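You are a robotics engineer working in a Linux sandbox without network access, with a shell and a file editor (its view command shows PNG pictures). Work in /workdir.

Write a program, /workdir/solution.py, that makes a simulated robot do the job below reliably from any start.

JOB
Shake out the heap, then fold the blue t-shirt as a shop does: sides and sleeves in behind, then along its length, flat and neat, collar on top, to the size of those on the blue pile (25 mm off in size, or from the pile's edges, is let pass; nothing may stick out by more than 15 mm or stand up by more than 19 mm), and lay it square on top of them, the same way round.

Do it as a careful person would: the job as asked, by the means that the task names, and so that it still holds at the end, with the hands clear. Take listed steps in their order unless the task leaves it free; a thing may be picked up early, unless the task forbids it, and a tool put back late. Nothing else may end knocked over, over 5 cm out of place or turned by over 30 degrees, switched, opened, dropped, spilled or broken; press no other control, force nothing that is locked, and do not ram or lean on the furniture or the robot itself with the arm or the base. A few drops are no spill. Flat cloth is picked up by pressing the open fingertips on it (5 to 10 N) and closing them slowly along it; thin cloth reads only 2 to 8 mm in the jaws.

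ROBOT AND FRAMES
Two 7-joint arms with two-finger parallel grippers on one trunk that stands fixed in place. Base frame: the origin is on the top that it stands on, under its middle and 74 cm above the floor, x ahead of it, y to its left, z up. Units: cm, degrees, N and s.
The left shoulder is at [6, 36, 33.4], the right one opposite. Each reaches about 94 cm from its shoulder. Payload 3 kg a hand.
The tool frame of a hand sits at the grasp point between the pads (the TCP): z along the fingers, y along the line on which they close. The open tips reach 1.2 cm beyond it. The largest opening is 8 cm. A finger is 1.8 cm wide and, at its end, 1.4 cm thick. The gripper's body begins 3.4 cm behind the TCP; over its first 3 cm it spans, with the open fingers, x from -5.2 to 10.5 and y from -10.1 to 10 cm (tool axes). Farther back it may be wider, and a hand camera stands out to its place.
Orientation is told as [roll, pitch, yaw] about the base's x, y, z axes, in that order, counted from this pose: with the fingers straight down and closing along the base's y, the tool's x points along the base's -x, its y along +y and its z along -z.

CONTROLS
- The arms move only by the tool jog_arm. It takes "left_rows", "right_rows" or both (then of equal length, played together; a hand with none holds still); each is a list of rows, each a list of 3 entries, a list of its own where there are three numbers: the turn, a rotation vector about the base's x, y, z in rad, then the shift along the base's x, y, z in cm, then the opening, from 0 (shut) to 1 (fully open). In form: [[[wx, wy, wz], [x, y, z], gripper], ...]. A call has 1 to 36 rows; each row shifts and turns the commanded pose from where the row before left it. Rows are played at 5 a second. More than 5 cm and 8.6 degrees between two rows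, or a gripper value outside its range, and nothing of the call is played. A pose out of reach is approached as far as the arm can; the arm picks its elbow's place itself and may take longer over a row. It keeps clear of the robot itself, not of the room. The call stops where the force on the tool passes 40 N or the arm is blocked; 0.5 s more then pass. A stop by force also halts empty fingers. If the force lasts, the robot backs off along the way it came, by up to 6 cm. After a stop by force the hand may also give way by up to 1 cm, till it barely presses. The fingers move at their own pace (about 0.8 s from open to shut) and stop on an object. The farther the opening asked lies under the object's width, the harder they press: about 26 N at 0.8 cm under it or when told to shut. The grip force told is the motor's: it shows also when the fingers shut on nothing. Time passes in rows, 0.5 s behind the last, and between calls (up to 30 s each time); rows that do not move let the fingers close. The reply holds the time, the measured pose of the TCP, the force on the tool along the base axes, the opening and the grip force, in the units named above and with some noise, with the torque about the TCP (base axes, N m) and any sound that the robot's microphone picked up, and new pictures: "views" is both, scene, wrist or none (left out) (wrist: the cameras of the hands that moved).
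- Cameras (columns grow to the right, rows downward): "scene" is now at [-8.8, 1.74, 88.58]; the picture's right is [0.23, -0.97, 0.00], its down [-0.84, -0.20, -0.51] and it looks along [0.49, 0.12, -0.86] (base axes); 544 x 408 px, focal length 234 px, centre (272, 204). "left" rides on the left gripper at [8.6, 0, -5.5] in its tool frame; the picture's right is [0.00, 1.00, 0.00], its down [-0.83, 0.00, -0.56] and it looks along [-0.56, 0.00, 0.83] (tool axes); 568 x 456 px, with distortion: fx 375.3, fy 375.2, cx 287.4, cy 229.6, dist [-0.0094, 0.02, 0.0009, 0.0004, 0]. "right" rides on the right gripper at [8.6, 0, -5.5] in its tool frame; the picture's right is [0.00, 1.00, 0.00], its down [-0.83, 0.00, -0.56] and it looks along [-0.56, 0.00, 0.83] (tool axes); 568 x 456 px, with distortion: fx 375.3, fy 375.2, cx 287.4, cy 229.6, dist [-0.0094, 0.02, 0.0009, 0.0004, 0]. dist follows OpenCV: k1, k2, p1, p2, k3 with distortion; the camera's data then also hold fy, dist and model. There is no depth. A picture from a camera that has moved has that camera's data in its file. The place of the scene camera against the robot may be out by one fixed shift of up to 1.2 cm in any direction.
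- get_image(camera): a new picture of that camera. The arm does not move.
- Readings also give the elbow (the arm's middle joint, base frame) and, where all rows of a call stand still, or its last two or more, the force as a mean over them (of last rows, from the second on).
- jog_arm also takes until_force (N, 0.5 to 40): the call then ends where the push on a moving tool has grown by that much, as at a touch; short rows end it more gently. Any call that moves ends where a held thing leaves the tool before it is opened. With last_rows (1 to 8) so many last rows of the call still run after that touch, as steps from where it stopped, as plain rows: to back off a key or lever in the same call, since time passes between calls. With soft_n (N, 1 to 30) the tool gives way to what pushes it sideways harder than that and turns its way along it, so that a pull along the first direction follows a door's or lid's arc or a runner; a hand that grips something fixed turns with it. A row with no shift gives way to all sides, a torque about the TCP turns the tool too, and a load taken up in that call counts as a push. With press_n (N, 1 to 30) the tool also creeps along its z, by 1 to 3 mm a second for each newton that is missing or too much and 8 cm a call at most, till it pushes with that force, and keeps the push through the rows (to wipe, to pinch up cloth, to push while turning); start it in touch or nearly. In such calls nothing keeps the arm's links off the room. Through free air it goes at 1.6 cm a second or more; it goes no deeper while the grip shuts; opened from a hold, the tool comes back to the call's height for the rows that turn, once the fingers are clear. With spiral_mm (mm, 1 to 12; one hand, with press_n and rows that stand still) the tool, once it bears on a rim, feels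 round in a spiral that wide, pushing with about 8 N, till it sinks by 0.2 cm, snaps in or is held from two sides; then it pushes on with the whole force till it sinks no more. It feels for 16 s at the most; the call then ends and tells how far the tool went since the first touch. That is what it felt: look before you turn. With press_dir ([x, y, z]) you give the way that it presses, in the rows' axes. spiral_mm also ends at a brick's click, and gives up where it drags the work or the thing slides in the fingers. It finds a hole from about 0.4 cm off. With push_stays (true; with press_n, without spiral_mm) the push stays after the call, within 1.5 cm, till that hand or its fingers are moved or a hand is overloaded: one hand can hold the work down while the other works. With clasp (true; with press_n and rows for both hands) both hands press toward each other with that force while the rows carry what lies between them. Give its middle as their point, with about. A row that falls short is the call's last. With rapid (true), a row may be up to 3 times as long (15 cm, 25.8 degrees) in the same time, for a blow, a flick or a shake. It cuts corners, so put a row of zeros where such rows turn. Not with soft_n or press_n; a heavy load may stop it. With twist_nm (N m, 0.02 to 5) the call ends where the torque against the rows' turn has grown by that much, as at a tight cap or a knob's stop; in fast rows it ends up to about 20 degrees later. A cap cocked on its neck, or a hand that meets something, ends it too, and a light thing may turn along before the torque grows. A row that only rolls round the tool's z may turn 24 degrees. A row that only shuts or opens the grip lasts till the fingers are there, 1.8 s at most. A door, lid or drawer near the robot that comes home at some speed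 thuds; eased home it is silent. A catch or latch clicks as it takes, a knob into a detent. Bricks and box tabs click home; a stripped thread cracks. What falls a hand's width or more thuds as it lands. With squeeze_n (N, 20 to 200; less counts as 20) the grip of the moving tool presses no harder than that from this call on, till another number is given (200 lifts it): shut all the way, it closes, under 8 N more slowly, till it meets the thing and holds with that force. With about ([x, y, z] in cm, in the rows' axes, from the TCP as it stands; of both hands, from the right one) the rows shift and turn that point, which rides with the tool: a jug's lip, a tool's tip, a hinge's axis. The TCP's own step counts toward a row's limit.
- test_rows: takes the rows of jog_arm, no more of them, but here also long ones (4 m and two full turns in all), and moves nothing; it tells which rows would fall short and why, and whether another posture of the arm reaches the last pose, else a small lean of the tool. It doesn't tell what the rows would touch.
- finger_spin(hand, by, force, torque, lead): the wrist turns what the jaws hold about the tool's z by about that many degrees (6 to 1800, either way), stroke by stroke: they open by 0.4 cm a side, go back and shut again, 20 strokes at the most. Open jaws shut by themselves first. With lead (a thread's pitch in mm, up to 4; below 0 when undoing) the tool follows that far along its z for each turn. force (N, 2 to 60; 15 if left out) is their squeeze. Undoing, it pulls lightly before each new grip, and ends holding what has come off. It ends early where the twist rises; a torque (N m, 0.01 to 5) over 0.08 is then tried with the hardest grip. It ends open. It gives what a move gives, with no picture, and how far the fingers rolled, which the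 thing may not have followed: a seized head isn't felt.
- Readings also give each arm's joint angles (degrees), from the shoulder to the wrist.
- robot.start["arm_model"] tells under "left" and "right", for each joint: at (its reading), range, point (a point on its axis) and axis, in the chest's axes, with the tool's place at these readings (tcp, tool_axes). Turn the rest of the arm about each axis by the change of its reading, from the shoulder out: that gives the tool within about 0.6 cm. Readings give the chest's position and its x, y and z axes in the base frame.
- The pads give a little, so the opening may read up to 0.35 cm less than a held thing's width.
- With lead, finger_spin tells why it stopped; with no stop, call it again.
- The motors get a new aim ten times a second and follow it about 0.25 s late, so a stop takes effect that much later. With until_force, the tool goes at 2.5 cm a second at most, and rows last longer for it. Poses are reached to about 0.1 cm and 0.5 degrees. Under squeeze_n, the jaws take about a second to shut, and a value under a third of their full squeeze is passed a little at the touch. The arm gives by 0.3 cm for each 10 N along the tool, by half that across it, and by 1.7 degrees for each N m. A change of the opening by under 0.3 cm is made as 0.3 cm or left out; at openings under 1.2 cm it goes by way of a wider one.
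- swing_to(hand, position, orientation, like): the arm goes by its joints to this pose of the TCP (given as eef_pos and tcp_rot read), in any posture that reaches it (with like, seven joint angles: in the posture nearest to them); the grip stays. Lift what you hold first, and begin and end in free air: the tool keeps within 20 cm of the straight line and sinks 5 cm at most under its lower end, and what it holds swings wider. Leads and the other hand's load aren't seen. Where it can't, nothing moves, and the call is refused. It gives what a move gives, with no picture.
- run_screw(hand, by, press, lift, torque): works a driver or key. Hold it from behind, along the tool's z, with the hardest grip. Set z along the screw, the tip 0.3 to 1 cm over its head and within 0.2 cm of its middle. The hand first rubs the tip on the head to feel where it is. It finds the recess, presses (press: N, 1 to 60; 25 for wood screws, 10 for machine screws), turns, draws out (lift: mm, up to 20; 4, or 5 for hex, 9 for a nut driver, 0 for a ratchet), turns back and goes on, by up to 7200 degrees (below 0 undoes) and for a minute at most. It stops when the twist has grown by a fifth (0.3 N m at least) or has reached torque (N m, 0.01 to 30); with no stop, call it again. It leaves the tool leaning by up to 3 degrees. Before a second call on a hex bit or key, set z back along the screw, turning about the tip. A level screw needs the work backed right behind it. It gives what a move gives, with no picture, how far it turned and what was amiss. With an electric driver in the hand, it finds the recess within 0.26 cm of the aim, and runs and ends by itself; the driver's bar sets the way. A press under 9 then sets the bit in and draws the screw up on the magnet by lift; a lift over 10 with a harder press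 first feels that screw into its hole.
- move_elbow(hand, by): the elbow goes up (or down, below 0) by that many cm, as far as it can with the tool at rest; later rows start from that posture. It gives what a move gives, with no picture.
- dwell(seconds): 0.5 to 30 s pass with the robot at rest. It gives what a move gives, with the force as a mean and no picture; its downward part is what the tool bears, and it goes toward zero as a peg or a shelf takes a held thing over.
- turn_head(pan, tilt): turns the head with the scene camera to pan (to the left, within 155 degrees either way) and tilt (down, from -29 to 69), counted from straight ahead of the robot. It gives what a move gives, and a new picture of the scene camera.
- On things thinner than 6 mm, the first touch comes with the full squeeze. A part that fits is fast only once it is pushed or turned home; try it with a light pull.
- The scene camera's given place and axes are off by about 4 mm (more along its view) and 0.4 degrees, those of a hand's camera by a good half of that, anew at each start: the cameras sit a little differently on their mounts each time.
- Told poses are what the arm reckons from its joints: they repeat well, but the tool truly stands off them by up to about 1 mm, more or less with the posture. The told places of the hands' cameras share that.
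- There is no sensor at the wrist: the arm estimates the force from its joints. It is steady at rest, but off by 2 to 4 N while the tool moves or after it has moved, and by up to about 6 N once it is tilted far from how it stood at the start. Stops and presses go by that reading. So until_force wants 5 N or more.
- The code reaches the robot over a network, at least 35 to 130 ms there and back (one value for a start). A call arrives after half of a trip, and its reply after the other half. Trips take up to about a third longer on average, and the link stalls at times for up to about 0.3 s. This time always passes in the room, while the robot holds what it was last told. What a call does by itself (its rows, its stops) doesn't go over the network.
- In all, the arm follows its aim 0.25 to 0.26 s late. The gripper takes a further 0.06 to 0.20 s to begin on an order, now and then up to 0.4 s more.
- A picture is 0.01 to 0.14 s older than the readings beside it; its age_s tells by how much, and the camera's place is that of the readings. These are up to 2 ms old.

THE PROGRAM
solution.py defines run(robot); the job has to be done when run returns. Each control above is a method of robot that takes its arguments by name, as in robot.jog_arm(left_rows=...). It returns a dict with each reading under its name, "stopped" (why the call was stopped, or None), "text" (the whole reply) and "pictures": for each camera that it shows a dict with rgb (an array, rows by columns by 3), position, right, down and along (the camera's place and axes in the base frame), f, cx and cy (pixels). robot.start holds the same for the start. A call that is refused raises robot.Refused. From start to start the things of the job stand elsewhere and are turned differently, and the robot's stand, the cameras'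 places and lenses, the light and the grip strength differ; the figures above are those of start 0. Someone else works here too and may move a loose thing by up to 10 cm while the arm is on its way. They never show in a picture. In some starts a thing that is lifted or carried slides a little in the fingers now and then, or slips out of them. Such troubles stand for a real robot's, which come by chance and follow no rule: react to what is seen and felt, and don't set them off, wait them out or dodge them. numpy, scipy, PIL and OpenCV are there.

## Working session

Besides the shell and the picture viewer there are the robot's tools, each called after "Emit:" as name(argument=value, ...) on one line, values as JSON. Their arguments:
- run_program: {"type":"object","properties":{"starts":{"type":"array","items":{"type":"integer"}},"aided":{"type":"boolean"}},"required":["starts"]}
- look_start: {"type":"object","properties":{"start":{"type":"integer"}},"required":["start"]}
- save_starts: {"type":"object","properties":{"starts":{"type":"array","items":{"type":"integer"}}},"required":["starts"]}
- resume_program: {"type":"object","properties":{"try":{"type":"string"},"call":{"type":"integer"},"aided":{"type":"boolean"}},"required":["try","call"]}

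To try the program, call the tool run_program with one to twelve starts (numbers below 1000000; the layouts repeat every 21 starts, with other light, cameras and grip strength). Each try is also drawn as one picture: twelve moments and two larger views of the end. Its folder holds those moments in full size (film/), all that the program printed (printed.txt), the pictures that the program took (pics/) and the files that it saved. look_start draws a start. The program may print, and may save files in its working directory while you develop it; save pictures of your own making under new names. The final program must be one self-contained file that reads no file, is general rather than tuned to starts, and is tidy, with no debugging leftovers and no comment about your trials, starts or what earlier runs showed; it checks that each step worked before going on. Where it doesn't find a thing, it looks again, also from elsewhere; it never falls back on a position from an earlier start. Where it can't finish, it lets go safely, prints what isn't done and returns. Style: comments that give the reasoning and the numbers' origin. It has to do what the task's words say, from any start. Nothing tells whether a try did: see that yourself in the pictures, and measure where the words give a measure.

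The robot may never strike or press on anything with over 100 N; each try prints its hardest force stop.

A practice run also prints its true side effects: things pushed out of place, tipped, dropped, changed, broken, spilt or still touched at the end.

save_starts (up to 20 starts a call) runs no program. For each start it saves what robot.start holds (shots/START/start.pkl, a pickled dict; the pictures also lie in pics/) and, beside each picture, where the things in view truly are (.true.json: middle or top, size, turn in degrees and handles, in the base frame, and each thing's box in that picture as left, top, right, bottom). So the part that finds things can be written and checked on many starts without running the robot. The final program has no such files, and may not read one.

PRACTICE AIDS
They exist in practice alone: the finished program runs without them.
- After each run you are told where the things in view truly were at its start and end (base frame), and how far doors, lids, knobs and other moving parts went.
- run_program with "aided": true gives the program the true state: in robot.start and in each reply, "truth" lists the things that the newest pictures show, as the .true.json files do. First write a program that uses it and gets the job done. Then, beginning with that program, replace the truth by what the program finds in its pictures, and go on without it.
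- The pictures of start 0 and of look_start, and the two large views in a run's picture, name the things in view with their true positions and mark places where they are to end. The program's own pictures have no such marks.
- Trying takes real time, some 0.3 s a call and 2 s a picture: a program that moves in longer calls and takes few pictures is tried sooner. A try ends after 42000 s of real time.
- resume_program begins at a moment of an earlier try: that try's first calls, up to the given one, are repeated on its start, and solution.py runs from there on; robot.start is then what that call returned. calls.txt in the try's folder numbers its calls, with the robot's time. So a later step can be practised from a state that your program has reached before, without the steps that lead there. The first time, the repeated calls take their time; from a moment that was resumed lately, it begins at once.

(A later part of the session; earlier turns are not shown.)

```bash
cd /workdir; cat src/d_cloth.py
```

```text
# ---------------------------------------------------------------- handling cloth

def pinch(bot, targets, opening=1.0):
    """Press the open fingertips on the cloth and close them; targets is {hand: (TCP, tool axes)}.
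    The tips reach 1.2 cm past the TCP and the arm gives 0.3 cm for 10 N, so a TCP at 1.2 to 1.6,
    by the cloth's thickness, presses with 5 to 10 N."""
    poses = {}
    for h, (p, R) in targets.items():
        # Lean only about the closing line, so that both fingers touch, and keep their edges' height.
        R = bot.arm[h].eased(np.add(p, [0, 0, 3]), R, axis=R[:, 1], roomy=len(targets) == 1)
        poses[h] = np.add(p, [0, 0, 1.2 * (-R[2, 2] - 1) + 0.9 * abs(R[2, 0])]), R
    bot.move(**{h: (p + [0, 0, 7], R, opening) for h, (p, R) in poses.items()}, **FAST)
    # Slowly over the last 2 cm, or the touch is a blow; then shut by 1 cm a row, sinking a trace.
    steps = [(z, opening) for z in (2, 1.2, 0.7, 0.35, 0.1, 0, 0)]
    steps += [(-0.01 * k, g) for k, g in enumerate(np.arange(opening - 0.12, 0.15, -0.12), 1)]
    steps.append((steps[-1][0], 0))
    if bot.move(**{h: [(p + [0, 0, z], R, g) for z, g in steps] for h, (p, R) in poses.items()}, ease=False, touch=True):
        bot.jog(poses, [0.1, 0])  # too much cloth under the tips: ease off, and shut
    bot.check_hold(poses)


def shake(bot, hands, views='none'):
    bot.jog(hands, [-11, 0, 11, 0] * 2, rapid=True, views=views)
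    bot.check_hold(hands)


def widen(bot, span, **options):
    """Draw the hands apart along y to that span, or till the cloth is taut; gives the span reached.
    8 N is twice the error of the force reading, and stretches the knit by about 4 cm."""
    more = (span - bot.pos('left')[1] + bot.pos('right')[1]) / 2
    bot.move(**both(lambda h: (bot.pos(h) + [0, SIDE[h] * more, 0], None, 0)),
             step=0.5, ease=False, touch=True, until_force=8, **options)
    bot.check_hold()
    return bot.pos('left')[1] - bot.pos('right')[1]


def release(bot, opening, *shifts):
    """Open no wider than needed and leave by these shifts, so as not to disturb the cloth."""
    at = both(bot.pos)
    bot.move(**both(lambda h: [(None, None, opening)] + [(at[h] + s, None, opening) for s in shifts]), ease=False)


def withdraw(bot):
    """After a failure: set down what is held, and take the arms up to where they began."""
    start, at = bot.robot.start, both(bot.pos)
    back = max(0, np.mean([at[h][0] for h in HANDS]) - 40)  # so that nothing falls over the far edge
    down = {h: ([at[h][0] - back, at[h][1], min(at[h][2], 20)], bot.rot(h), 0) for h in HANDS if bot.holds(h)}
    for step in (lambda h: down.get(h, (None, None, None)),
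                 lambda h: (None, None, 1),
                 lambda h: ([*bot.pos(h)[:2], max(bot.pos(h)[2], 22)], bot.rot(h), 1)):
        try:
            bot.move(**both(step), touch=True)
        except Failed:
            continue
    waiting = [h for h in HANDS if not bot.swing(h, start, start[h + '_joint angles'])]
    for h in waiting:  # the other arm may have been in its way
        bot.swing(h, start, start[h + '_joint angles'])


# ---------------------------------------------------------------- shaking out

SIDE_SPAN = 54.6  # hem corner to sleeve corner along one side, just taut, with the lead below
LONG_SPAN = 77.0  # draws the diagonal taut, which is the longest way across the shirt
LEAD = 10.0  # the sleeve's corner stands out this far past the side seam, so it is held higher


def pick_up(bot):
    """Take the loose shirt with the right hand by the tip that lies farthest from its middle."""
    for elsewhere in (None, (39, 35), (30, -15)):
        things = (look(bot, elsewhere, 1.0) if elsewhere else survey(bot, 1.0)).things(bot.pile)
        if things and things[0].sum() * CELL ** 2 > 250:  # even a tight heap covers more
            break
    else:
        raise Failed('the shirt was not found')
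    points = MAP[things[0]]
    middle = points.mean(0)
    points = points[(points[:, 0] > 18) & (points[:, 0] < 56) & (np.abs(points[:, 1] + 2) < 38)]  # in reach
    if not len(points):
        raise Failed('the shirt lies out of reach')
    spot, way = corner(points, points[np.argmax(np.linalg.norm(points - middle, axis=1))] - middle)
    R = tool(nearest_angle(way + 90, 45, 180))
    bot.move(left=([47, 42, 40], across('left'), 1), right=([40, -12, 28], R, 1), **FAST)
    bot.move(right=([*spot, 20], R, 1), **FAST)
    pinch(bot, {'right': ([*spot, 1.45], R)})


def take_lowest(bot, hand):
    """Shake the shirt from one hand and trail it over the table. The tip that hung lowest is a
    corner, and the other hand takes it."""
    s, other, p = SIDE[hand], OTHER[hand], bot.pos(hand)
    middle = 0 if hand == 'right' else -10  # keeps the shirt off the pile
    bot.move(**{hand: [([max(p[0], 36), 0.7 * p[1], max(p[2], 35)], None, 0),
                       ([46, middle - 10 * s, 80], across(hand, 10, 65), 0)],
                other: [(None, None, 1), ([47, -33 * s, 36], across(other), 1)]}, **FAST)
    shake(bot, [hand])
    bot.move(**{hand: ([46, middle + 38 * s, 40], across(hand, -10, 10), 0),
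                other: ([46, middle - 18 * s, 30], across(other, 0, -10), 1)}, views='wrist')
    bot.check_hold([hand])
    points = View(bot.state['pictures'][other], 0.5).shirt(bot.pile)[0]
    spot, way = corner(points, [-0.1, -s])
    pinch(bot, {other: ([*spot, 1.3], tool(nearest_angle(way, 90 * s, 180)))})


def hold_up(bot):
    """Stretch the shirt between the hands, shake it, and tell from its outline how it is held.
    Gives that, and how far below the hands the corner hangs that is to be taken next."""
    def hands(span, lead=0, middle=0):
        return both(lambda h: ([47, middle + SIDE[h] * span / 2, 60 + lead * (h == 'right')], across(h, -12, 20), 0))

    apart = np.linalg.norm(bot.pos('left') - bot.pos('right'))
    bot.move(**hands(np.clip(apart - 1, 26, 50)), rapid=True, step=7, turn=14)
    span = widen(bot, LONG_SPAN)
    long = span > 63  # a side is taut at 60 or less, the two sleeves at 66 or more
    bot.move(**(hands(span - 3) if long else hands(min(span - 2, SIDE_SPAN), LEAD, -3)))
    shake(bot, HANDS, views='scene')
    depth, ink = hanging_outline(bot)
    lowest = depth.max()

    def at(percent, within=4):
        return np.median(depth[percent - within:percent + within + 1])

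    if lowest < 24:  # even folded in half, the shirt would hang lower
        return 'tangled', lowest
    if long and min(at(25), at(75)) > 43:  # between the sleeves hangs the body's whole length
        return 'sleeves', at(50, 20)
    if long and lowest > 35 and min(at(10), at(90)) < 20:  # beside a hem corner hangs only a thin wedge
        return 'diagonal' if at(10, 8) < at(90, 8) else 'mirrored', lowest
    # Under a side hangs the body's width of 48, then the other sleeve, then the shoulders.
    if not long and span > 49 and 30 < at(37, 12) < 51 and lowest > 55 and depth.argmax() > 55 and at(90) > 40:
        return 'side, front' if ink > 0.008 else 'side, back', at(30, 10)  # the print is 3 to 6 % of the front
    return 'other', lowest


def change_corner(bot, hand, slant, depth):
    """Trail the shirt's lower edge onto the table. While the other hand keeps it up, this one lets
    go and takes the corner that hung lowest, counting slant cm more for each cm to the left."""
    s, y = SIDE[hand], both(lambda h: bot.pos(h)[1] - SIDE[h])
    x = 25 if hand == 'right' else 29  # the lowest point touches down here, still within reach
    bot.move(**both(lambda h: [([x, y[h], depth + 4], across(h, -42, 10), 0),
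                               ([x + 3, y[h], depth - 3], across(h, -42, 10), 0),
                               ([50, y[h], max(depth + x - 49, 6)], across(h, -15, 10), 0)]))
    bot.check_hold([OTHER[hand]])
    bot.move(**{hand: [(None, None, 1), (bot.pos(hand) + [0, 0, 8], None, 1),
                       ([36, 6 * s + 11 * slant, 32], tool(-80 * s, -20, 14 * s), 1)]}, views='wrist', **FAST)
    spot, way = corner(View(bot.state['pictures'][hand], 0.5).shirt(bot.pile)[0], [-1, slant])
    pinch(bot, {hand: ([*spot, 1.3], tool(nearest_angle(way, -45 * s, 90)))})


# For each hold: the hand that changes, and the slant that singles out its next corner. The way leads
# from the mirrored diagonal to both sleeves, on to a diagonal, and on to a side. From a side that
# shows the back, the other hem corner gives the other diagonal.
NEXT = {'mirrored': ('right', -0.6), 'sleeves': ('left', 1), 'diagonal': ('right', 0.6), 'side, back': ('left', 1)}


def shake_out(bot):
    """Work from whatever the hands hold to the side hold with the print toward the robot."""
    took, mishaps = ['left', 'right'], 0  # the hands in the order in which they took hold
    for _ in range(20):
        try:
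            holding = [h for h in HANDS if bot.holds(h)]
            if not holding:
                took.append('right')
                pick_up(bot)
            elif len(holding) == 1:
                took.append(OTHER[holding[0]])
                take_lowest(bot, holding[0])
            else:
                hold, depth = hold_up(bot)
                if hold == 'side, front':
                    return
                if hold == 'tangled':  # the hand that has more layers lets go
                    bot.move(**{max(HANDS, key=lambda h: bot.state[h + '_opening']): (None, None, 1)})
                    continue
                hand, slant = NEXT.get(hold, (None, 0))
                if hand is None or took[-2:] == [hand, hand]:  # the older grip may be a poor one
                    hand = OTHER[took[-1]]
                    slant = 0.6 * SIDE[hand]
                took.append(hand)
                change_corner(bot, hand, slant, depth)
            mishaps = 0
        except Failed as why:
            print('Taking hold again:', why)
            mishaps += 1
            if mishaps > 1:
                withdraw(bot)
    raise Failed('the shirt could not be shaken out')


# ---------------------------------------------------------------- folding

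FAR_EDGE = 53.5  # of the folded shirt; the table ends at 57


def lay_face_up(bot):
    """Let the lower part sink onto the table near the robot, and draw the held side out from there.
    That lays the far half flat, which is where the fold line is."""
    y, lead, end = both(lambda h: bot.pos(h)[1]), {'left': 0, 'right': LEAD}, {'left': 53, 'right': 58}
    bot.move(**both(lambda h: [([25, y[h], 57 + lead[h]], across(h, -40, 10), 0),
                               ([25, y[h], 32 + lead[h]], across(h, -42, 5), 0),
                               ([25 + lead[h] / 2, y[h], 25 + lead[h] / 2], across(h, -42, 5), 0),
                               ([end[h] - 8, y[h], 10], across(h, -30), 0),
                               ([end[h], y[h] - 0.6 * SIDE[h], 3], across(h, -25), 0)]))  # slack, or it snaps back
    bot.check_hold()
    release(bot, 0.5, [2, 0, 3], [3, 0, 12])


def fold_line(bot):
    """The ends of the line on which the far side folds. The body is 48 wide and the pile 28, so at
    the hem the line runs 9.7 inside the side seam. The shoulder has no such edge and lies askew,
    drawn in by the sleeve: there the line passes 1.8 beyond the end of the print's lowest line."""
    points, lines = survey(bot, 0.3).shirt(bot.pile)
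    if not lines:
        raise Failed('the print does not face up')
    hem = points[points[:, 0] > 38, 1].max(initial=-99)
    seam = np.median([extent(points, 1, hem - d)[1] for d in range(5, 18)])
    print_end = max(lines, key=lambda line: line[:, 1].max())[:, 0].max()
    bot.require(13 < seam - print_end < 22, 'the side was not laid flat')  # 16.5 when it lies square
    x = {'left': seam - 9.7, 'right': print_end + 1.8}
    return {'left': np.array([x['left'], extent(points, 0, x['left'])[1]]),
            'right': np.array([x['right'], extent(points, 0, x['right'])[0]])}


def fold_sides(bot):
    """Lift the shirt by the fold line: the far side and sleeve drop behind. Lower it toward the
    robot till just the folded width still hangs, so that the near side and sleeve lie face down,
    and lay the front over them."""
    opening = 0.58  # gathers 4.6 cm: enough to hold both layers, little enough for a sharp fold
    ends = fold_line(bot)
    spots = both(lambda h: ends[h] - [0, 2.0 if h == 'left' else -1.6])
    bot.move(**both(lambda h: ([*spots[h], 22], across(h), opening)), **FAST)
    pinch(bot, both(lambda h: ([*spots[h], 1.2 if h == 'left' else 1.3], across(h))), opening)

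    # The near fold rolls as the hands go out again, so the width comes to half of their way out
    # plus half of their height at the turn, less 2.4 for the bends.
    width = bot.pile.width - 0.6
    turn, height = FAR_EDGE - width - 3.2, width + 1.5

    def way(span, *stations):
        return both(lambda h: [([x, -7 + SIDE[h] * span / 2, z], across(h, lean), 0) for x, z, lean in stations])

    top = (48, 52, -5)
    lay = [(turn + 11, height + 11, -25), *[(turn, height, -40)] * 4,  # wait for the cloth to swing in
           (turn + 6, height - 6, -40), (FAR_EDGE - 6, 6, -30), (FAR_EDGE, 2.4, -30)]
    bot.move(**way(np.linalg.norm(bot.pos('left') - bot.pos('right')), (42, 25, -10), top))
    bot.prepare(**way(60, top, *lay))
    span = widen(bot, 63.6, views='scene')  # the line is 67 long, less the two pinches: this draws it straight
    # The hem hangs straight down, by 38, only if its back was caught along with its front.
    bot.require(np.median(hanging_outline(bot)[0][2:7]) > 30, 'the hem was not caught by both layers')
    bot.move(**way(span - 0.7, *lay))
    bot.check_hold()
    release(bot, 0.35, [2.5, 0, 0.3], [5, 0, 1.5], [5, 0, 12])


def see_strip(bot):
    """Check the strip. Gives the half that is to lie on top, as a rectangle as wide as the strip
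    is at the fold, and where the print begins in it."""
    points, lines = survey(bot, 1.0).shirt(bot.pile)
    pile = bot.pile
    ys = np.arange(points[:, 1].min() + 8, points[:, 1].max() - 3)
    if len(ys) < 40 or not lines:
        raise Failed('the sides were not folded in')
    slope, x = np.polyfit(ys, [extent(points, 1, y).mean() for y in ys], 1)
    axis = Rect((x, 0), heading((slope, 1)))
    points, ink = axis.local(points), axis.local(np.vstack(lines))
    collar, hem = points[:, 0].min(), points[:, 0].max()
    length = pile.length - 0.9  # the fold's bend adds the rest
    widths = [np.ptp(extent(points, 0, collar + d)) for d in np.arange(8, length)]
    bot.require(abs(np.median(widths) - pile.width) < 2.3, 'the shirt is not as wide as the pile')
    bot.require(np.abs(points[:, 1]).max() < np.median(widths) / 2 + 2, 'a corner sticks out at the side')
    bot.require(64 < hem - collar < 2 * length + 2, 'the shirt does not lie at its full length')
    bot.require(abs(ink[:, 1].min() + ink[:, 1].max()) / 2 < 3, 'the print is not in the middle')
    edges = extent(points, 0, collar + length)
    top = Rect(axis.at(collar + length / 2, edges.mean()), axis.angle, length, np.ptp(edges))
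    return top, print_start(ink) - [collar + length / 2, edges.mean()]


def print_start(ink):
    """The middle of the print's upper edge, in the axes that its points are given in."""
    return np.array([np.percentile(ink[:, 0], 1), np.mean(np.percentile(ink[:, 1], [1, 99]))])


def by_the_sides(rect, width, near):
    """Poses for holding a folded shirt of that width by its two sides, 1.6 cm inside them, at a
    place along the rectangle. The hands lean apart to make room for their bodies, and both
    cameras face away from the robot."""
    def pose(hand, along, z, lean=0, stretch=0):
        side = 1 if hand == near else -1
        apart = 5 if hand == near else 20 if hand == 'right' else 12
        return (np.r_[rect.at(along, side * (width - 3.2 + stretch) / 2), z],
                tool(rect.angle + 90, *(lean * rect.u - side * apart * rect.v)), 0)
    return pose


def take_by_the_sides(bot, pose, along, z, opening):
    bot.move(**both(lambda h: (pose(h, along, 24)[0] + [0, 14 * SIDE[h], 0], pose(h, along, 24)[1], opening)), **FAST)
    bot.move(**both(lambda h: (*pose(h, along, 16)[:2], opening)), **FAST)
    pinch(bot, both(lambda h: pose(h, along, z)[:2]), opening)


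def leave_by_the_sides(bot, way):
    bot.check_hold()
    release(bot, 0.5, [0, 0, 0], [*way, 4], [*way, 12])
    bot.move(**both(lambda h: (bot.pos(h) + [0, 14 * SIDE[h], 8], None, 1)), **FAST)
    bot.move(left=([48, 30, 40], tool(-30, -10), 1), right=ASIDE, **FAST)


def fold_length(bot, top):
    """Lift the strip by the fold and carry that over the collar, which draws the hem half in.
    Coming back on an arc about the collar lays the upper half flat over it. The hem half is left
    doubled; it straightens when the shirt is drawn onto the pile."""
    pose, fold = by_the_sides(top, top.width, near='left'), top.length / 2
    take_by_the_sides(bot, pose, fold, 1.4, 0.85)  # a wide bite, to get all six layers
    bot.move(**both(lambda h: [pose(h, fold, 6, 0, 0.6), pose(h, fold - 22, 24, -30 * (h == 'left'), 1)]))
    bot.check_hold()
    bot.move(**both(lambda h: [pose(h, fold - back, z, -15, 1) for back, z in ((11, 24), (4.5, 14), (2.5, 3))]))
    leave_by_the_sides(bot, top.u)


def see_packet(bot, top):
    """Check the folded shirt on the table. Gives its rectangle, as wide as it is at the fold."""
    points = look(bot, top.centre + [0, 12], 2.0).shirt(bot.pile)[0]
    packet = Rect.around(points, top.angle)
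    bot.require(abs(packet.length - top.length + 1) < 4 and packet.width < bot.pile.width + 3,
                'the shirt did not fold cleanly along its length')
    edges = extent(packet.local(points), 0, packet.length / 2 - 3)
    return Rect(packet.at(0, edges.mean()), packet.angle, packet.length, np.ptp(edges))


def draw_onto_pile(bot, packet):
    """Take the folded shirt by its fold and draw it up the pile's collar end and along the pile.
    With the fold held 17 cm up, the trailing half of the shirt keeps to the surface, whose drag
    pulls the layers straight."""
    opening, pile = 0.65, bot.pile
    start, over = by_the_sides(packet, packet.width, 'right'), by_the_sides(pile, packet.width, 'right')
    fold = packet.length / 2 + 0.4 - 4 * opening  # one finger comes down just on the fold
    take_by_the_sides(bot, start, fold, 1.6, opening)
    bot.move(**both(lambda h: [start(h, fold + 1, 6, 0, 0.6), over(h, -20, 17, 0, 1)]))
    bot.check_hold()
    end = pile.length / 2 - 3.6  # the fold unfurls this far ahead of the fingers
    bot.move(**both(lambda h: [over(h, -8, 17, 0, 1), over(h, 4, 17, 5, 1), over(h, end, PILE_TOP + 3, 15, 1)]), step=3)
    leave_by_the_sides(bot, pile.u)


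def check_stack(bot, print_place):
    """The shirt has the pile's colour, so its place on the pile is told by its print, and what
    sticks out by the outline of both."""
    pile = bot.pile
    look(bot, pile.centre, STACK_TOP)
    outline, face = (View(bot.state['pictures']['left'], z) for z in (STACK_TOP, PILE_TOP + 2.5))
    stack = max(outline.things(), key=lambda thing: (pile.outside(MAP[thing]) < 0).sum(), default=None)
    ink = MAP[face.ink & (pile.outside(MAP) < 0)]
    if stack is None or len(ink) < 50:
        raise Failed('the shirt is not seen on the pile')
    bot.require(pile.outside(MAP[stack]).max() < 2.2, 'the shirt sticks out over the pile')
    bot.require(np.abs(print_start(pile.local(ink)) - print_place).max() < 2.5, 'the shirt is not square on the pile')


def set_aside(bot):
    """Lift the shirt in the right hand till it hangs free, and lower it into a heap on the right."""
    p = bot.pos('right')
    bot.move(right=[([max(p[0], 36), p[1], 35], None, 0), ([46, 0, 80], across('right', 10, 65), 0),
                    ([46, -32, 70], across('right', 10, 20), 0), ([42, -36, 14], across('right', -10), 0), (None, None, 1), ASIDE])


def clear_pile(bot):
    """Take a badly laid shirt off the pile, and set it down on the right."""
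    pile = bot.pile
    for along in (-12, 0, 10):
        spot, R = pile.at(along, 0), across('right')
        if not look(bot, pile.centre, 1.0).things(None):
            continue
        bot.move(left=([47, 55, 40], across('left'), 1), right=([*spot, 22], R, 1), **FAST)
        bot.move(right=([*spot, PILE_TOP + 1], R, 1), step=0.5, touch=True, until_force=7)
        bot.jog(['right'], [0])
        if bot.holds('right'):
            return set_aside(bot)
        bot.move(right=[(None, None, 1), ([*spot, 22], R, 1), ASIDE])


# ---------------------------------------------------------------- the job

ATTEMPTS = 4


def fold_and_stack(bot):
    if bot.home:
        clear_pile(bot)
        see_pile(bot, PILE_TOP)
        return_pile(bot, PILE_TOP)
    shake_out(bot)
    lay_face_up(bot)
    fold_sides(bot)
    top, print_place = see_strip(bot)
    fold_length(bot, top)
    fetch_pile(bot, see_packet(bot, top))
    draw_onto_pile(bot, see_packet(bot, top))
    check_stack(bot, print_place)


def run(robot):
    bot, undone = Bot(robot), []
    try:
        bot.call('turn_head', pan=0, tilt=55)  # takes in the table and a shirt held up over it
        bot.pile = find_pile(bot)
        for attempt in range(1, ATTEMPTS + 1):
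            bot.flaws = undone if attempt == ATTEMPTS else None
            try:
                fold_and_stack(bot)
                break
            except Failed as why:
                print(f'Attempt {attempt} failed: {why}')
                if bot.home or attempt == ATTEMPTS or not any(bot.holds(h) for h in HANDS):
                    withdraw(bot)
        else:
            undone.append('the shirt is not folded and laid on the pile')
        if bot.home:
            return_pile(bot, STACK_TOP)
    except Failed as why:
        undone.append(str(why))
        withdraw(bot)
    print('Not done: ' + '; '.join(undone) if undone else 'The shirt lies folded on the pile.')
```

```bash
cd /workdir; cat src/shim.py src/pushtest.py; ls runs | tail -30; cut -c1-220 runs/019_start0/printed.txt | head -60
```

```text
# ================================================================ development only
import time as _time
_LOG = open('log.txt', 'w')
np.set_printoptions(precision=1, suppress=True, linewidth=200)
_print = print
def log(*a): _print(*a, file=_LOG, flush=True)
def print(*a): _print(*a); log('PRINT', *a)
Rect.__repr__ = lambda s: 'Rect(%.1f %.1f a=%.1f %.1fx%.1f)' % (*s.centre, s.angle, s.length, s.width)
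_call = Bot.call
FILM = True
class _Cap(Exception): pass
def _logged(s, name, **k):
    if FILM and name == 'jog_arm' and k.get('views', 'none') == 'none' and (0 in s.grip.values()): k['views'] = 'scene'
    t = _time.time(); s.n = getattr(s, 'n', 0) + 1
    try: st = _call(s, name, **k)
    except Failed as e: log(s.n, name, 'REFUSED', e); raise
    log(s.n, name, 't=%.1f real=%.0f' % (st['time'], _time.time() - t), *[x for h in HANDS for x in (h[0].upper(), st[h + '_eef_pos'], np.round(st[h + '_tcp_rot']).astype(int).tolist(), st[h + '_opening'], 'F', st[h + '_wrist_force'], 'E', np.round(st[h + '_elbow']).astype(int).tolist())], st.get('stopped') or '')
    for c, p in (st.get('pictures') or {}).items(): log('   pic', c, int(p['rgb'][::37, ::41].sum()))
    if st['time'] > CAP: print('CAP'); raise _Cap
    for t in st.get('truth') or []:
        if 'neck' in t: log('   truth', t['own_corners'], t['neck'], t['lies_open'], t['top_z'])
    return st
Bot.call = _logged
def things(b): return [(t['name'][:5], t['centre'], t['yaw']) for t in b.state.get('truth') or [] if 'own_corners' not in t]
def cloth(b): return ([t for t in b.state.get('truth') or [] if 'neck' in t] or [None])[0]
def held(b):
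    t = cloth(b)
    if t is None: return ''
    d = both(lambda h: np.linalg.norm(np.array(t['own_corners']) - b.pos(h), axis=1))
    return {h: (int(d[h].argmin()), float(d[h].min().round(1))) for h in HANDS}
def stereo(b, c, name):
    for dy in (-7, 7):
        b.move(left=([c[0] + 9, c[1] + dy, 40], tool(0, -34), 1), views='wrist', exact=False, **FAST); log('STEREO', name, b.n)
def _wrap(name, after=None):
    f = globals()[name]
    def g(b, *a, **k):
        log('==', name, *a)
        r = f(b, *a, **k)
        x = after(b, r, *a) if after else ''
        if after or r is not None: _print('%3d t=%.0f' % (b.n, b.state['time']), name, '' if r is None else r, x or ''); log('-->', name, r, x)
        return r
    globals()[name] = g
top_z = lambda b: 'top_z %s' % (cloth(b) or {}).get('top_z')
_wrap('find_pile', lambda b, r: things(b))
_wrap('see_pile', lambda b, r, z: (b.pile, things(b)))
_wrap('hold_up', lambda b, r: (held(b), hanging_outline(b)[0][5::10].astype(int), 'ink %.3f' % hanging_outline(b)[1], 'span %.1f' % (b.pos('left')[1] - b.pos('right')[1])))
_wrap('pinch', lambda b, r, t, *a: [(h, b.pos(h), b.state[h + '_opening'], b.state[h + '_wrist_force'][2]) for h in t])
_wrap('see_strip', lambda b, r: (top_z(b), STEREO and stereo(b, (38, -2), 'strip')))
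_wrap('see_packet', lambda b, r, t: top_z(b))
_wrap('check_stack', lambda b, r, p: (top_z(b), STEREO and stereo(b, b.pile.centre, 'stack')))
_wrap('return_pile', lambda b, r, z: (top_z(b), STEREO and stereo(b, b.pile.centre, 'end')))
_wrap('widen')
for _n in ('pick_up', 'take_lowest', 'change_corner', 'lay_face_up', 'fold_line', 'fold_sides', 'fold_length', 'fetch_pile', 'draw_onto_pile', 'clear_pile', 'withdraw'): _wrap(_n)
_wrap('slide_pile', lambda b, r, p: ('push', p, 'to', b.pile))
_require = Bot.require
def _soft(s, ok, flaw):
    if not ok: print('FLAW', flaw)
    if not any(w in flaw for w in LENIENT): _require(s, ok, flaw)
Bot.require = _soft
STEREO = True
LENIENT = ('as wide', 'middle', 'over the pile', 'square', 'cleanly', 'sticks', 'full length', 'laid flat')
CAP = 420
ATTEMPTS = 2

_run = run
def run(robot):
    try: _run(robot)
    except _Cap: pass

def run(robot):
    global BEARING, FILM
    FILM = False
    bot = Bot(robot)
    try:
        bot.call('turn_head', pan=0, tilt=55)
        bot.pile = find_pile(bot)
        pick_up(bot); set_aside(bot)
        survey(bot, 1.0)
        for BEARING in (330, 270):
            print('BEARING', BEARING)
            fetch_pile(bot, Rect((41.3, -19.7), 92, 31.3, 26.8))
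            print('FETCHED')
            steer(bot, bot.home, -12, PILE_TOP)
    except Failed as why: print('FAILED', why); withdraw(bot)
    except _Cap: pass
017_start4
017_start5
017_start6
017_start7
017_start8
017_start9
018_start0
018_start1
018_start10
018_start11
018_start2
018_start3
018_start4
018_start5
018_start6
018_start7
018_start8
018_start9
019_start0
019_start1
019_start10
019_start11
019_start13
019_start16
019_start3
019_start4
019_start5
019_start7
019_start8
019_start9
  2 t=3 find_pile Rect(35.3 60.0 a=2.0 35.2x27.6) [('folde', [35.1, 60.3, 3.7], 92.0), ('folde', [34.5, 59.8, 1.7], 89.0)]
  7 t=16 pinch  [('right', array([31.1, 15.9,  1.9]), 0.7, 13.6)]
BEARING 330
 11 t=33 see_pile  (Rect(35.0 59.6 a=-0.0 35.2x27.6), [('folde', [35.1, 60.3, 3.7], 92.0), ('folde', [34.5, 59.8, 1.7], 89.0)])
 17 t=56 slide_pile  ('push', array([270. ,  21. ,   3.6,  35.4]), 'to', Rect(44.8 40.7 a=35.4 35.2x27.6))
 19 t=61 see_pile  (Rect(45.0 41.7 a=41.4 35.2x27.6), [('folde', [45.2, 42.2, 3.7], 133.0), ('folde', [45.9, 42.4, 1.7], 130.0)])
 24 t=76 slide_pile  ('push', array([180. ,  13. ,  -2.2,  30. ]), 'to', Rect(36.0 32.1 a=71.4 35.2x27.6))
 25 t=77 see_pile  (Rect(34.8 30.3 a=68.3 35.2x27.6), [('folde', [35.0, 30.6, 3.7], 159.0), ('folde', [36.2, 30.3, 1.7], 156.0)])
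 31 t=92 slide_pile  ('push', array([ 0. , 10. , -1.7, 23.1]), 'to', Rect(38.3 39.8 a=91.4 35.2x27.6))
 32 t=94 see_pile  (Rect(37.8 40.2 a=87.6 35.2x27.6), [('folde', [38.2, 40.5, 3.7], 178.0), ('folde', [38.3, 40.0, 1.7], 176.0)])
 37 t=109 slide_pile  ('push', array([-180. ,   17.6,    3.3,    2.4]), 'to', Rect(40.8 22.5 a=90.0 35.2x27.6))
 38 t=112 see_pile  (Rect(39.7 20.6 a=87.1 35.2x27.6), [('folde', [39.9, 21.0, 3.7], 178.0), ('folde', [39.9, 20.4, 1.7], 175.0)])
 43 t=122 slide_pile  ('push', array([90. ,  2. , -0.3,  5. ]), 'to', Rect(37.7 21.0 a=92.1 35.2x27.6))
 44 t=124 see_pile  (Rect(37.0 20.8 a=92.5 35.2x27.6), [('folde', [37.3, 21.3, 3.7], -177.0), ('folde', [38.0, 20.9, 1.7], -179.0)])
 49 t=134 slide_pile  ('push', array([90. ,  4. , -0.7,  5.2]), 'to', Rect(33.0 21.1 a=97.7 35.2x27.6))
 50 t=136 see_pile  (Rect(32.8 20.1 a=100.0 35.2x27.6), [('folde', [33.0, 20.4, 3.7], -169.0), ('folde', [33.9, 20.3, 1.7], -171.0)])
 56 t=152 slide_pile  ('push', array([270. ,  13. ,   2.2,  16.9]), 'to', Rect(44.4 26.3 a=116.9 35.2x27.6))
 57 t=155 see_pile  (Rect(41.3 28.2 a=129.6 35.2x27.6), [('folde', [41.6, 28.7, 3.7], -140.0)])
 62 t=166 slide_pile  ('push', array([  0. ,   7. ,   1.2, -16.2]), 'to', Rect(36.6 33.5 a=113.4 35.2x27.6))
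 63 t=168 see_pile  (Rect(36.6 33.3 a=115.3 35.2x27.6), [('folde', [36.9, 33.6, 3.7], -154.0), ('folde', [36.4, 33.8, 1.7], -156.0)])
 69 t=183 slide_pile  ('push', array([-180. ,   11.4,    1.7,  -25.3]), 'to', Rect(40.8 22.5 a=90.0 35.2x27.6))
 70 t=185 see_pile  (Rect(41.0 20.6 a=93.8 35.2x27.6), [('folde', [41.4, 21.0, 3.7], -176.0), ('folde', [42.2, 20.7, 1.7], -177.0)])
FETCHED
 75 t=207 slide_pile  ('push', array([  0. ,  21. ,   0. , -27.3]), 'to', Rect(44.6 41.3 a=66.5 35.2x27.6))
 76 t=210 see_pile  (Rect(45.3 40.2 a=64.4 35.2x27.6), [('folde', [45.5, 40.5, 3.7], 155.0), ('folde', [46.5, 40.4, 1.7], 154.0)])
 81 t=224 slide_pile  ('push', array([ 90. ,  21. ,  -3.6, -35.4]), 'to', Rect(32.5 57.2 a=29.0 35.2x27.6))
 82 t=225 see_pile  (Rect(36.0 57.1 a=12.9 35.2x27.6), [('folde', [36.4, 57.7, 3.7], 104.0), ('folde', [36.3, 57.2, 1.7], 103.0)])
 87 t=237 slide_pile  ('push', array([270. ,   4. ,   0. ,  -8.4]), 'to', Rect(36.6 53.1 a=4.5 35.2x27.6))
 88 t=239 see_pile  (Rect(36.3 53.1 a=2.7 35.2x27.6), [('folde', [36.5, 53.7, 3.7], 94.0), ('folde', [36.2, 53.0, 1.7], 92.0)])
 93 t=250 slide_pile  ('push', array([90. ,  6.5,  1.2, -2.7]), 'to', Rect(35.0 59.6 a=-0.0 35.2x27.6))
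 94 t=252 see_pile  (Rect(37.0 59.1 a=-4.6 35.2x27.6), [('folde', [37.3, 59.8, 3.7], 86.0), ('folde', [36.9, 59.9, 1.7], 85.0)])
 99 t=263 slide_pile  ('push', array([180. ,   2. ,  -0.4,   4.6]), 'to', Rect(35.0 59.6 a=-0.0 35.2x27.6))
100 t=264 see_pile  (Rect(33.5 59.9 a=-0.0 35.2x27.6), [('folde', [33.4, 60.4, 3.7], 91.0), ('folde', [32.9, 60.1, 1.7], 89.0)])
BEARING 270
101 t=265 see_pile  (Rect(33.2 59.9 a=-0.0 35.2x27.6), [('folde', [33.4, 60.4, 3.7], 91.0), ('folde', [32.9, 60.1, 1.7], 89.0)])
106 t=277 slide_pile  ('push', array([90. ,  7. ,  1.2,  9.1]), 'to', Rect(31.5 66.8 a=9.1 35.2x27.6))
107 t=279 see_pile  (Rect(31.8 66.6 a=7.0 35.2x27.6), [('folde', [31.9, 67.2, 3.7], 98.0), ('folde', [31.7, 66.0, 1.7], 97.0)])
114 t=298 slide_pile  ('push', array([270. ,  21. ,   3.6,  43.3]), 'to', Rect(45.0 49.9 a=50.3 35.2x27.6))
115 t=300 see_pile  (Rect(44.9 50.3 a=52.3 35.2x27.6), [('folde', [45.0, 50.9, 3.7], 144.0), ('folde', [45.8, 51.0, 1.7], 142.0)])
121 t=316 slide_pile  ('push', array([-180. ,   27.6,    5.1,   37.7]), 'to', Rect(40.8 22.5 a=90.0 35.2x27.6))
122 t=319 see_pile  (Rect(40.5 20.6 a=91.7 35.2x27.6), [('folde', [40.8, 21.0, 3.7], -178.0), ('folde', [41.4, 20.7, 1.7], -179.0)])
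127 t=332 slide_pile  ('push', array([ 90. ,  13. ,  -2.2, -26.8]), 'to', Rect(28.2 25.4 a=64.9 35.2x27.6))
128 t=334 see_pile  (Rect(28.4 25.4 a=63.2 35.2x27.6), [('folde', [28.6, 25.7, 3.7], 154.0), ('folde', [29.6, 25.6, 1.7], 152.0)])
134 t=349 slide_pile  ('push', array([ 0. , 21. , -3.6,  0. ]), 'to', Rect(41.0 42.5 a=63.2 35.2x27.6))
135 t=352 see_pile  (Rect(40.6 42.2 a=59.7 35.2x27.6), [('folde', [40.9, 42.6, 3.7], 151.0), ('folde', [41.8, 42.5, 1.7], 149.0)])
140 t=363 slide_pile  ('push', array([ 0. ,  4. , -0.7, 10.4]), 'to', Rect(42.9 45.5 a=70.1 35.2x27.6))
141 t=366 see_pile  (Rect(43.3 45.2 a=68.6 35.2x27.6), [('folde', [43.6, 45.6, 3.7], 160.0), ('folde', [44.6, 45.4, 1.7], 158.0)])
147 t=383 slide_pile  ('push', array([-180. ,   22.7,    1.7,   21.4]), 'to', Rect(40.8 22.5 a=90.0 35.2x27.6))
148 t=385 see_pile  (Rect(39.9 20.4 a=87.3 35.2x27.6), [('folde', [40.2, 20.8, 3.7], 178.0), ('folde', [40.2, 20.3, 1.7], 176.0)])
153 t=398 slide_pile  ('push', array([ 90. ,  10. ,  -1.7, -20.6]), 'to', Rect(30.6 24.3 a=66.7 35.2x27.6))
155 t=401 see_pile  (Rect(30.9 24.7 a=64.0 35.2x27.6), [('folde', [31.2, 25.2, 3.7], 155.0), ('folde', [32.2, 25.1, 1.7], 154.0)])
160 t=413 slide_pile  ('push', array([  0. ,   4. ,   0.7, -10.4]), 'to', Rect(32.4 28.5 a=53.6 35.2x27.6))
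161 t=416 see_pile  (Rect(32.1 28.0 a=55.9 35.2x27.6), [('folde', [32.4, 28.4, 3.7], 147.0), ('folde', [33.2, 28.5, 1.7], 145.0)])
FAILED the pile could not be brought to its place
CAP
Traceback (most recent call last):
  File "solution.py", line 1207, in run
    fetch_pile(bot, Rect((41.3, -19.7), 92, 31.3, 26.8))
    ~~~~~~~~~~^^^^^^^^^^^^^^^^^^^^^^^^^^^^^^^^^^^^^^^^^^
  File "solution.py", line 1164, in g
```

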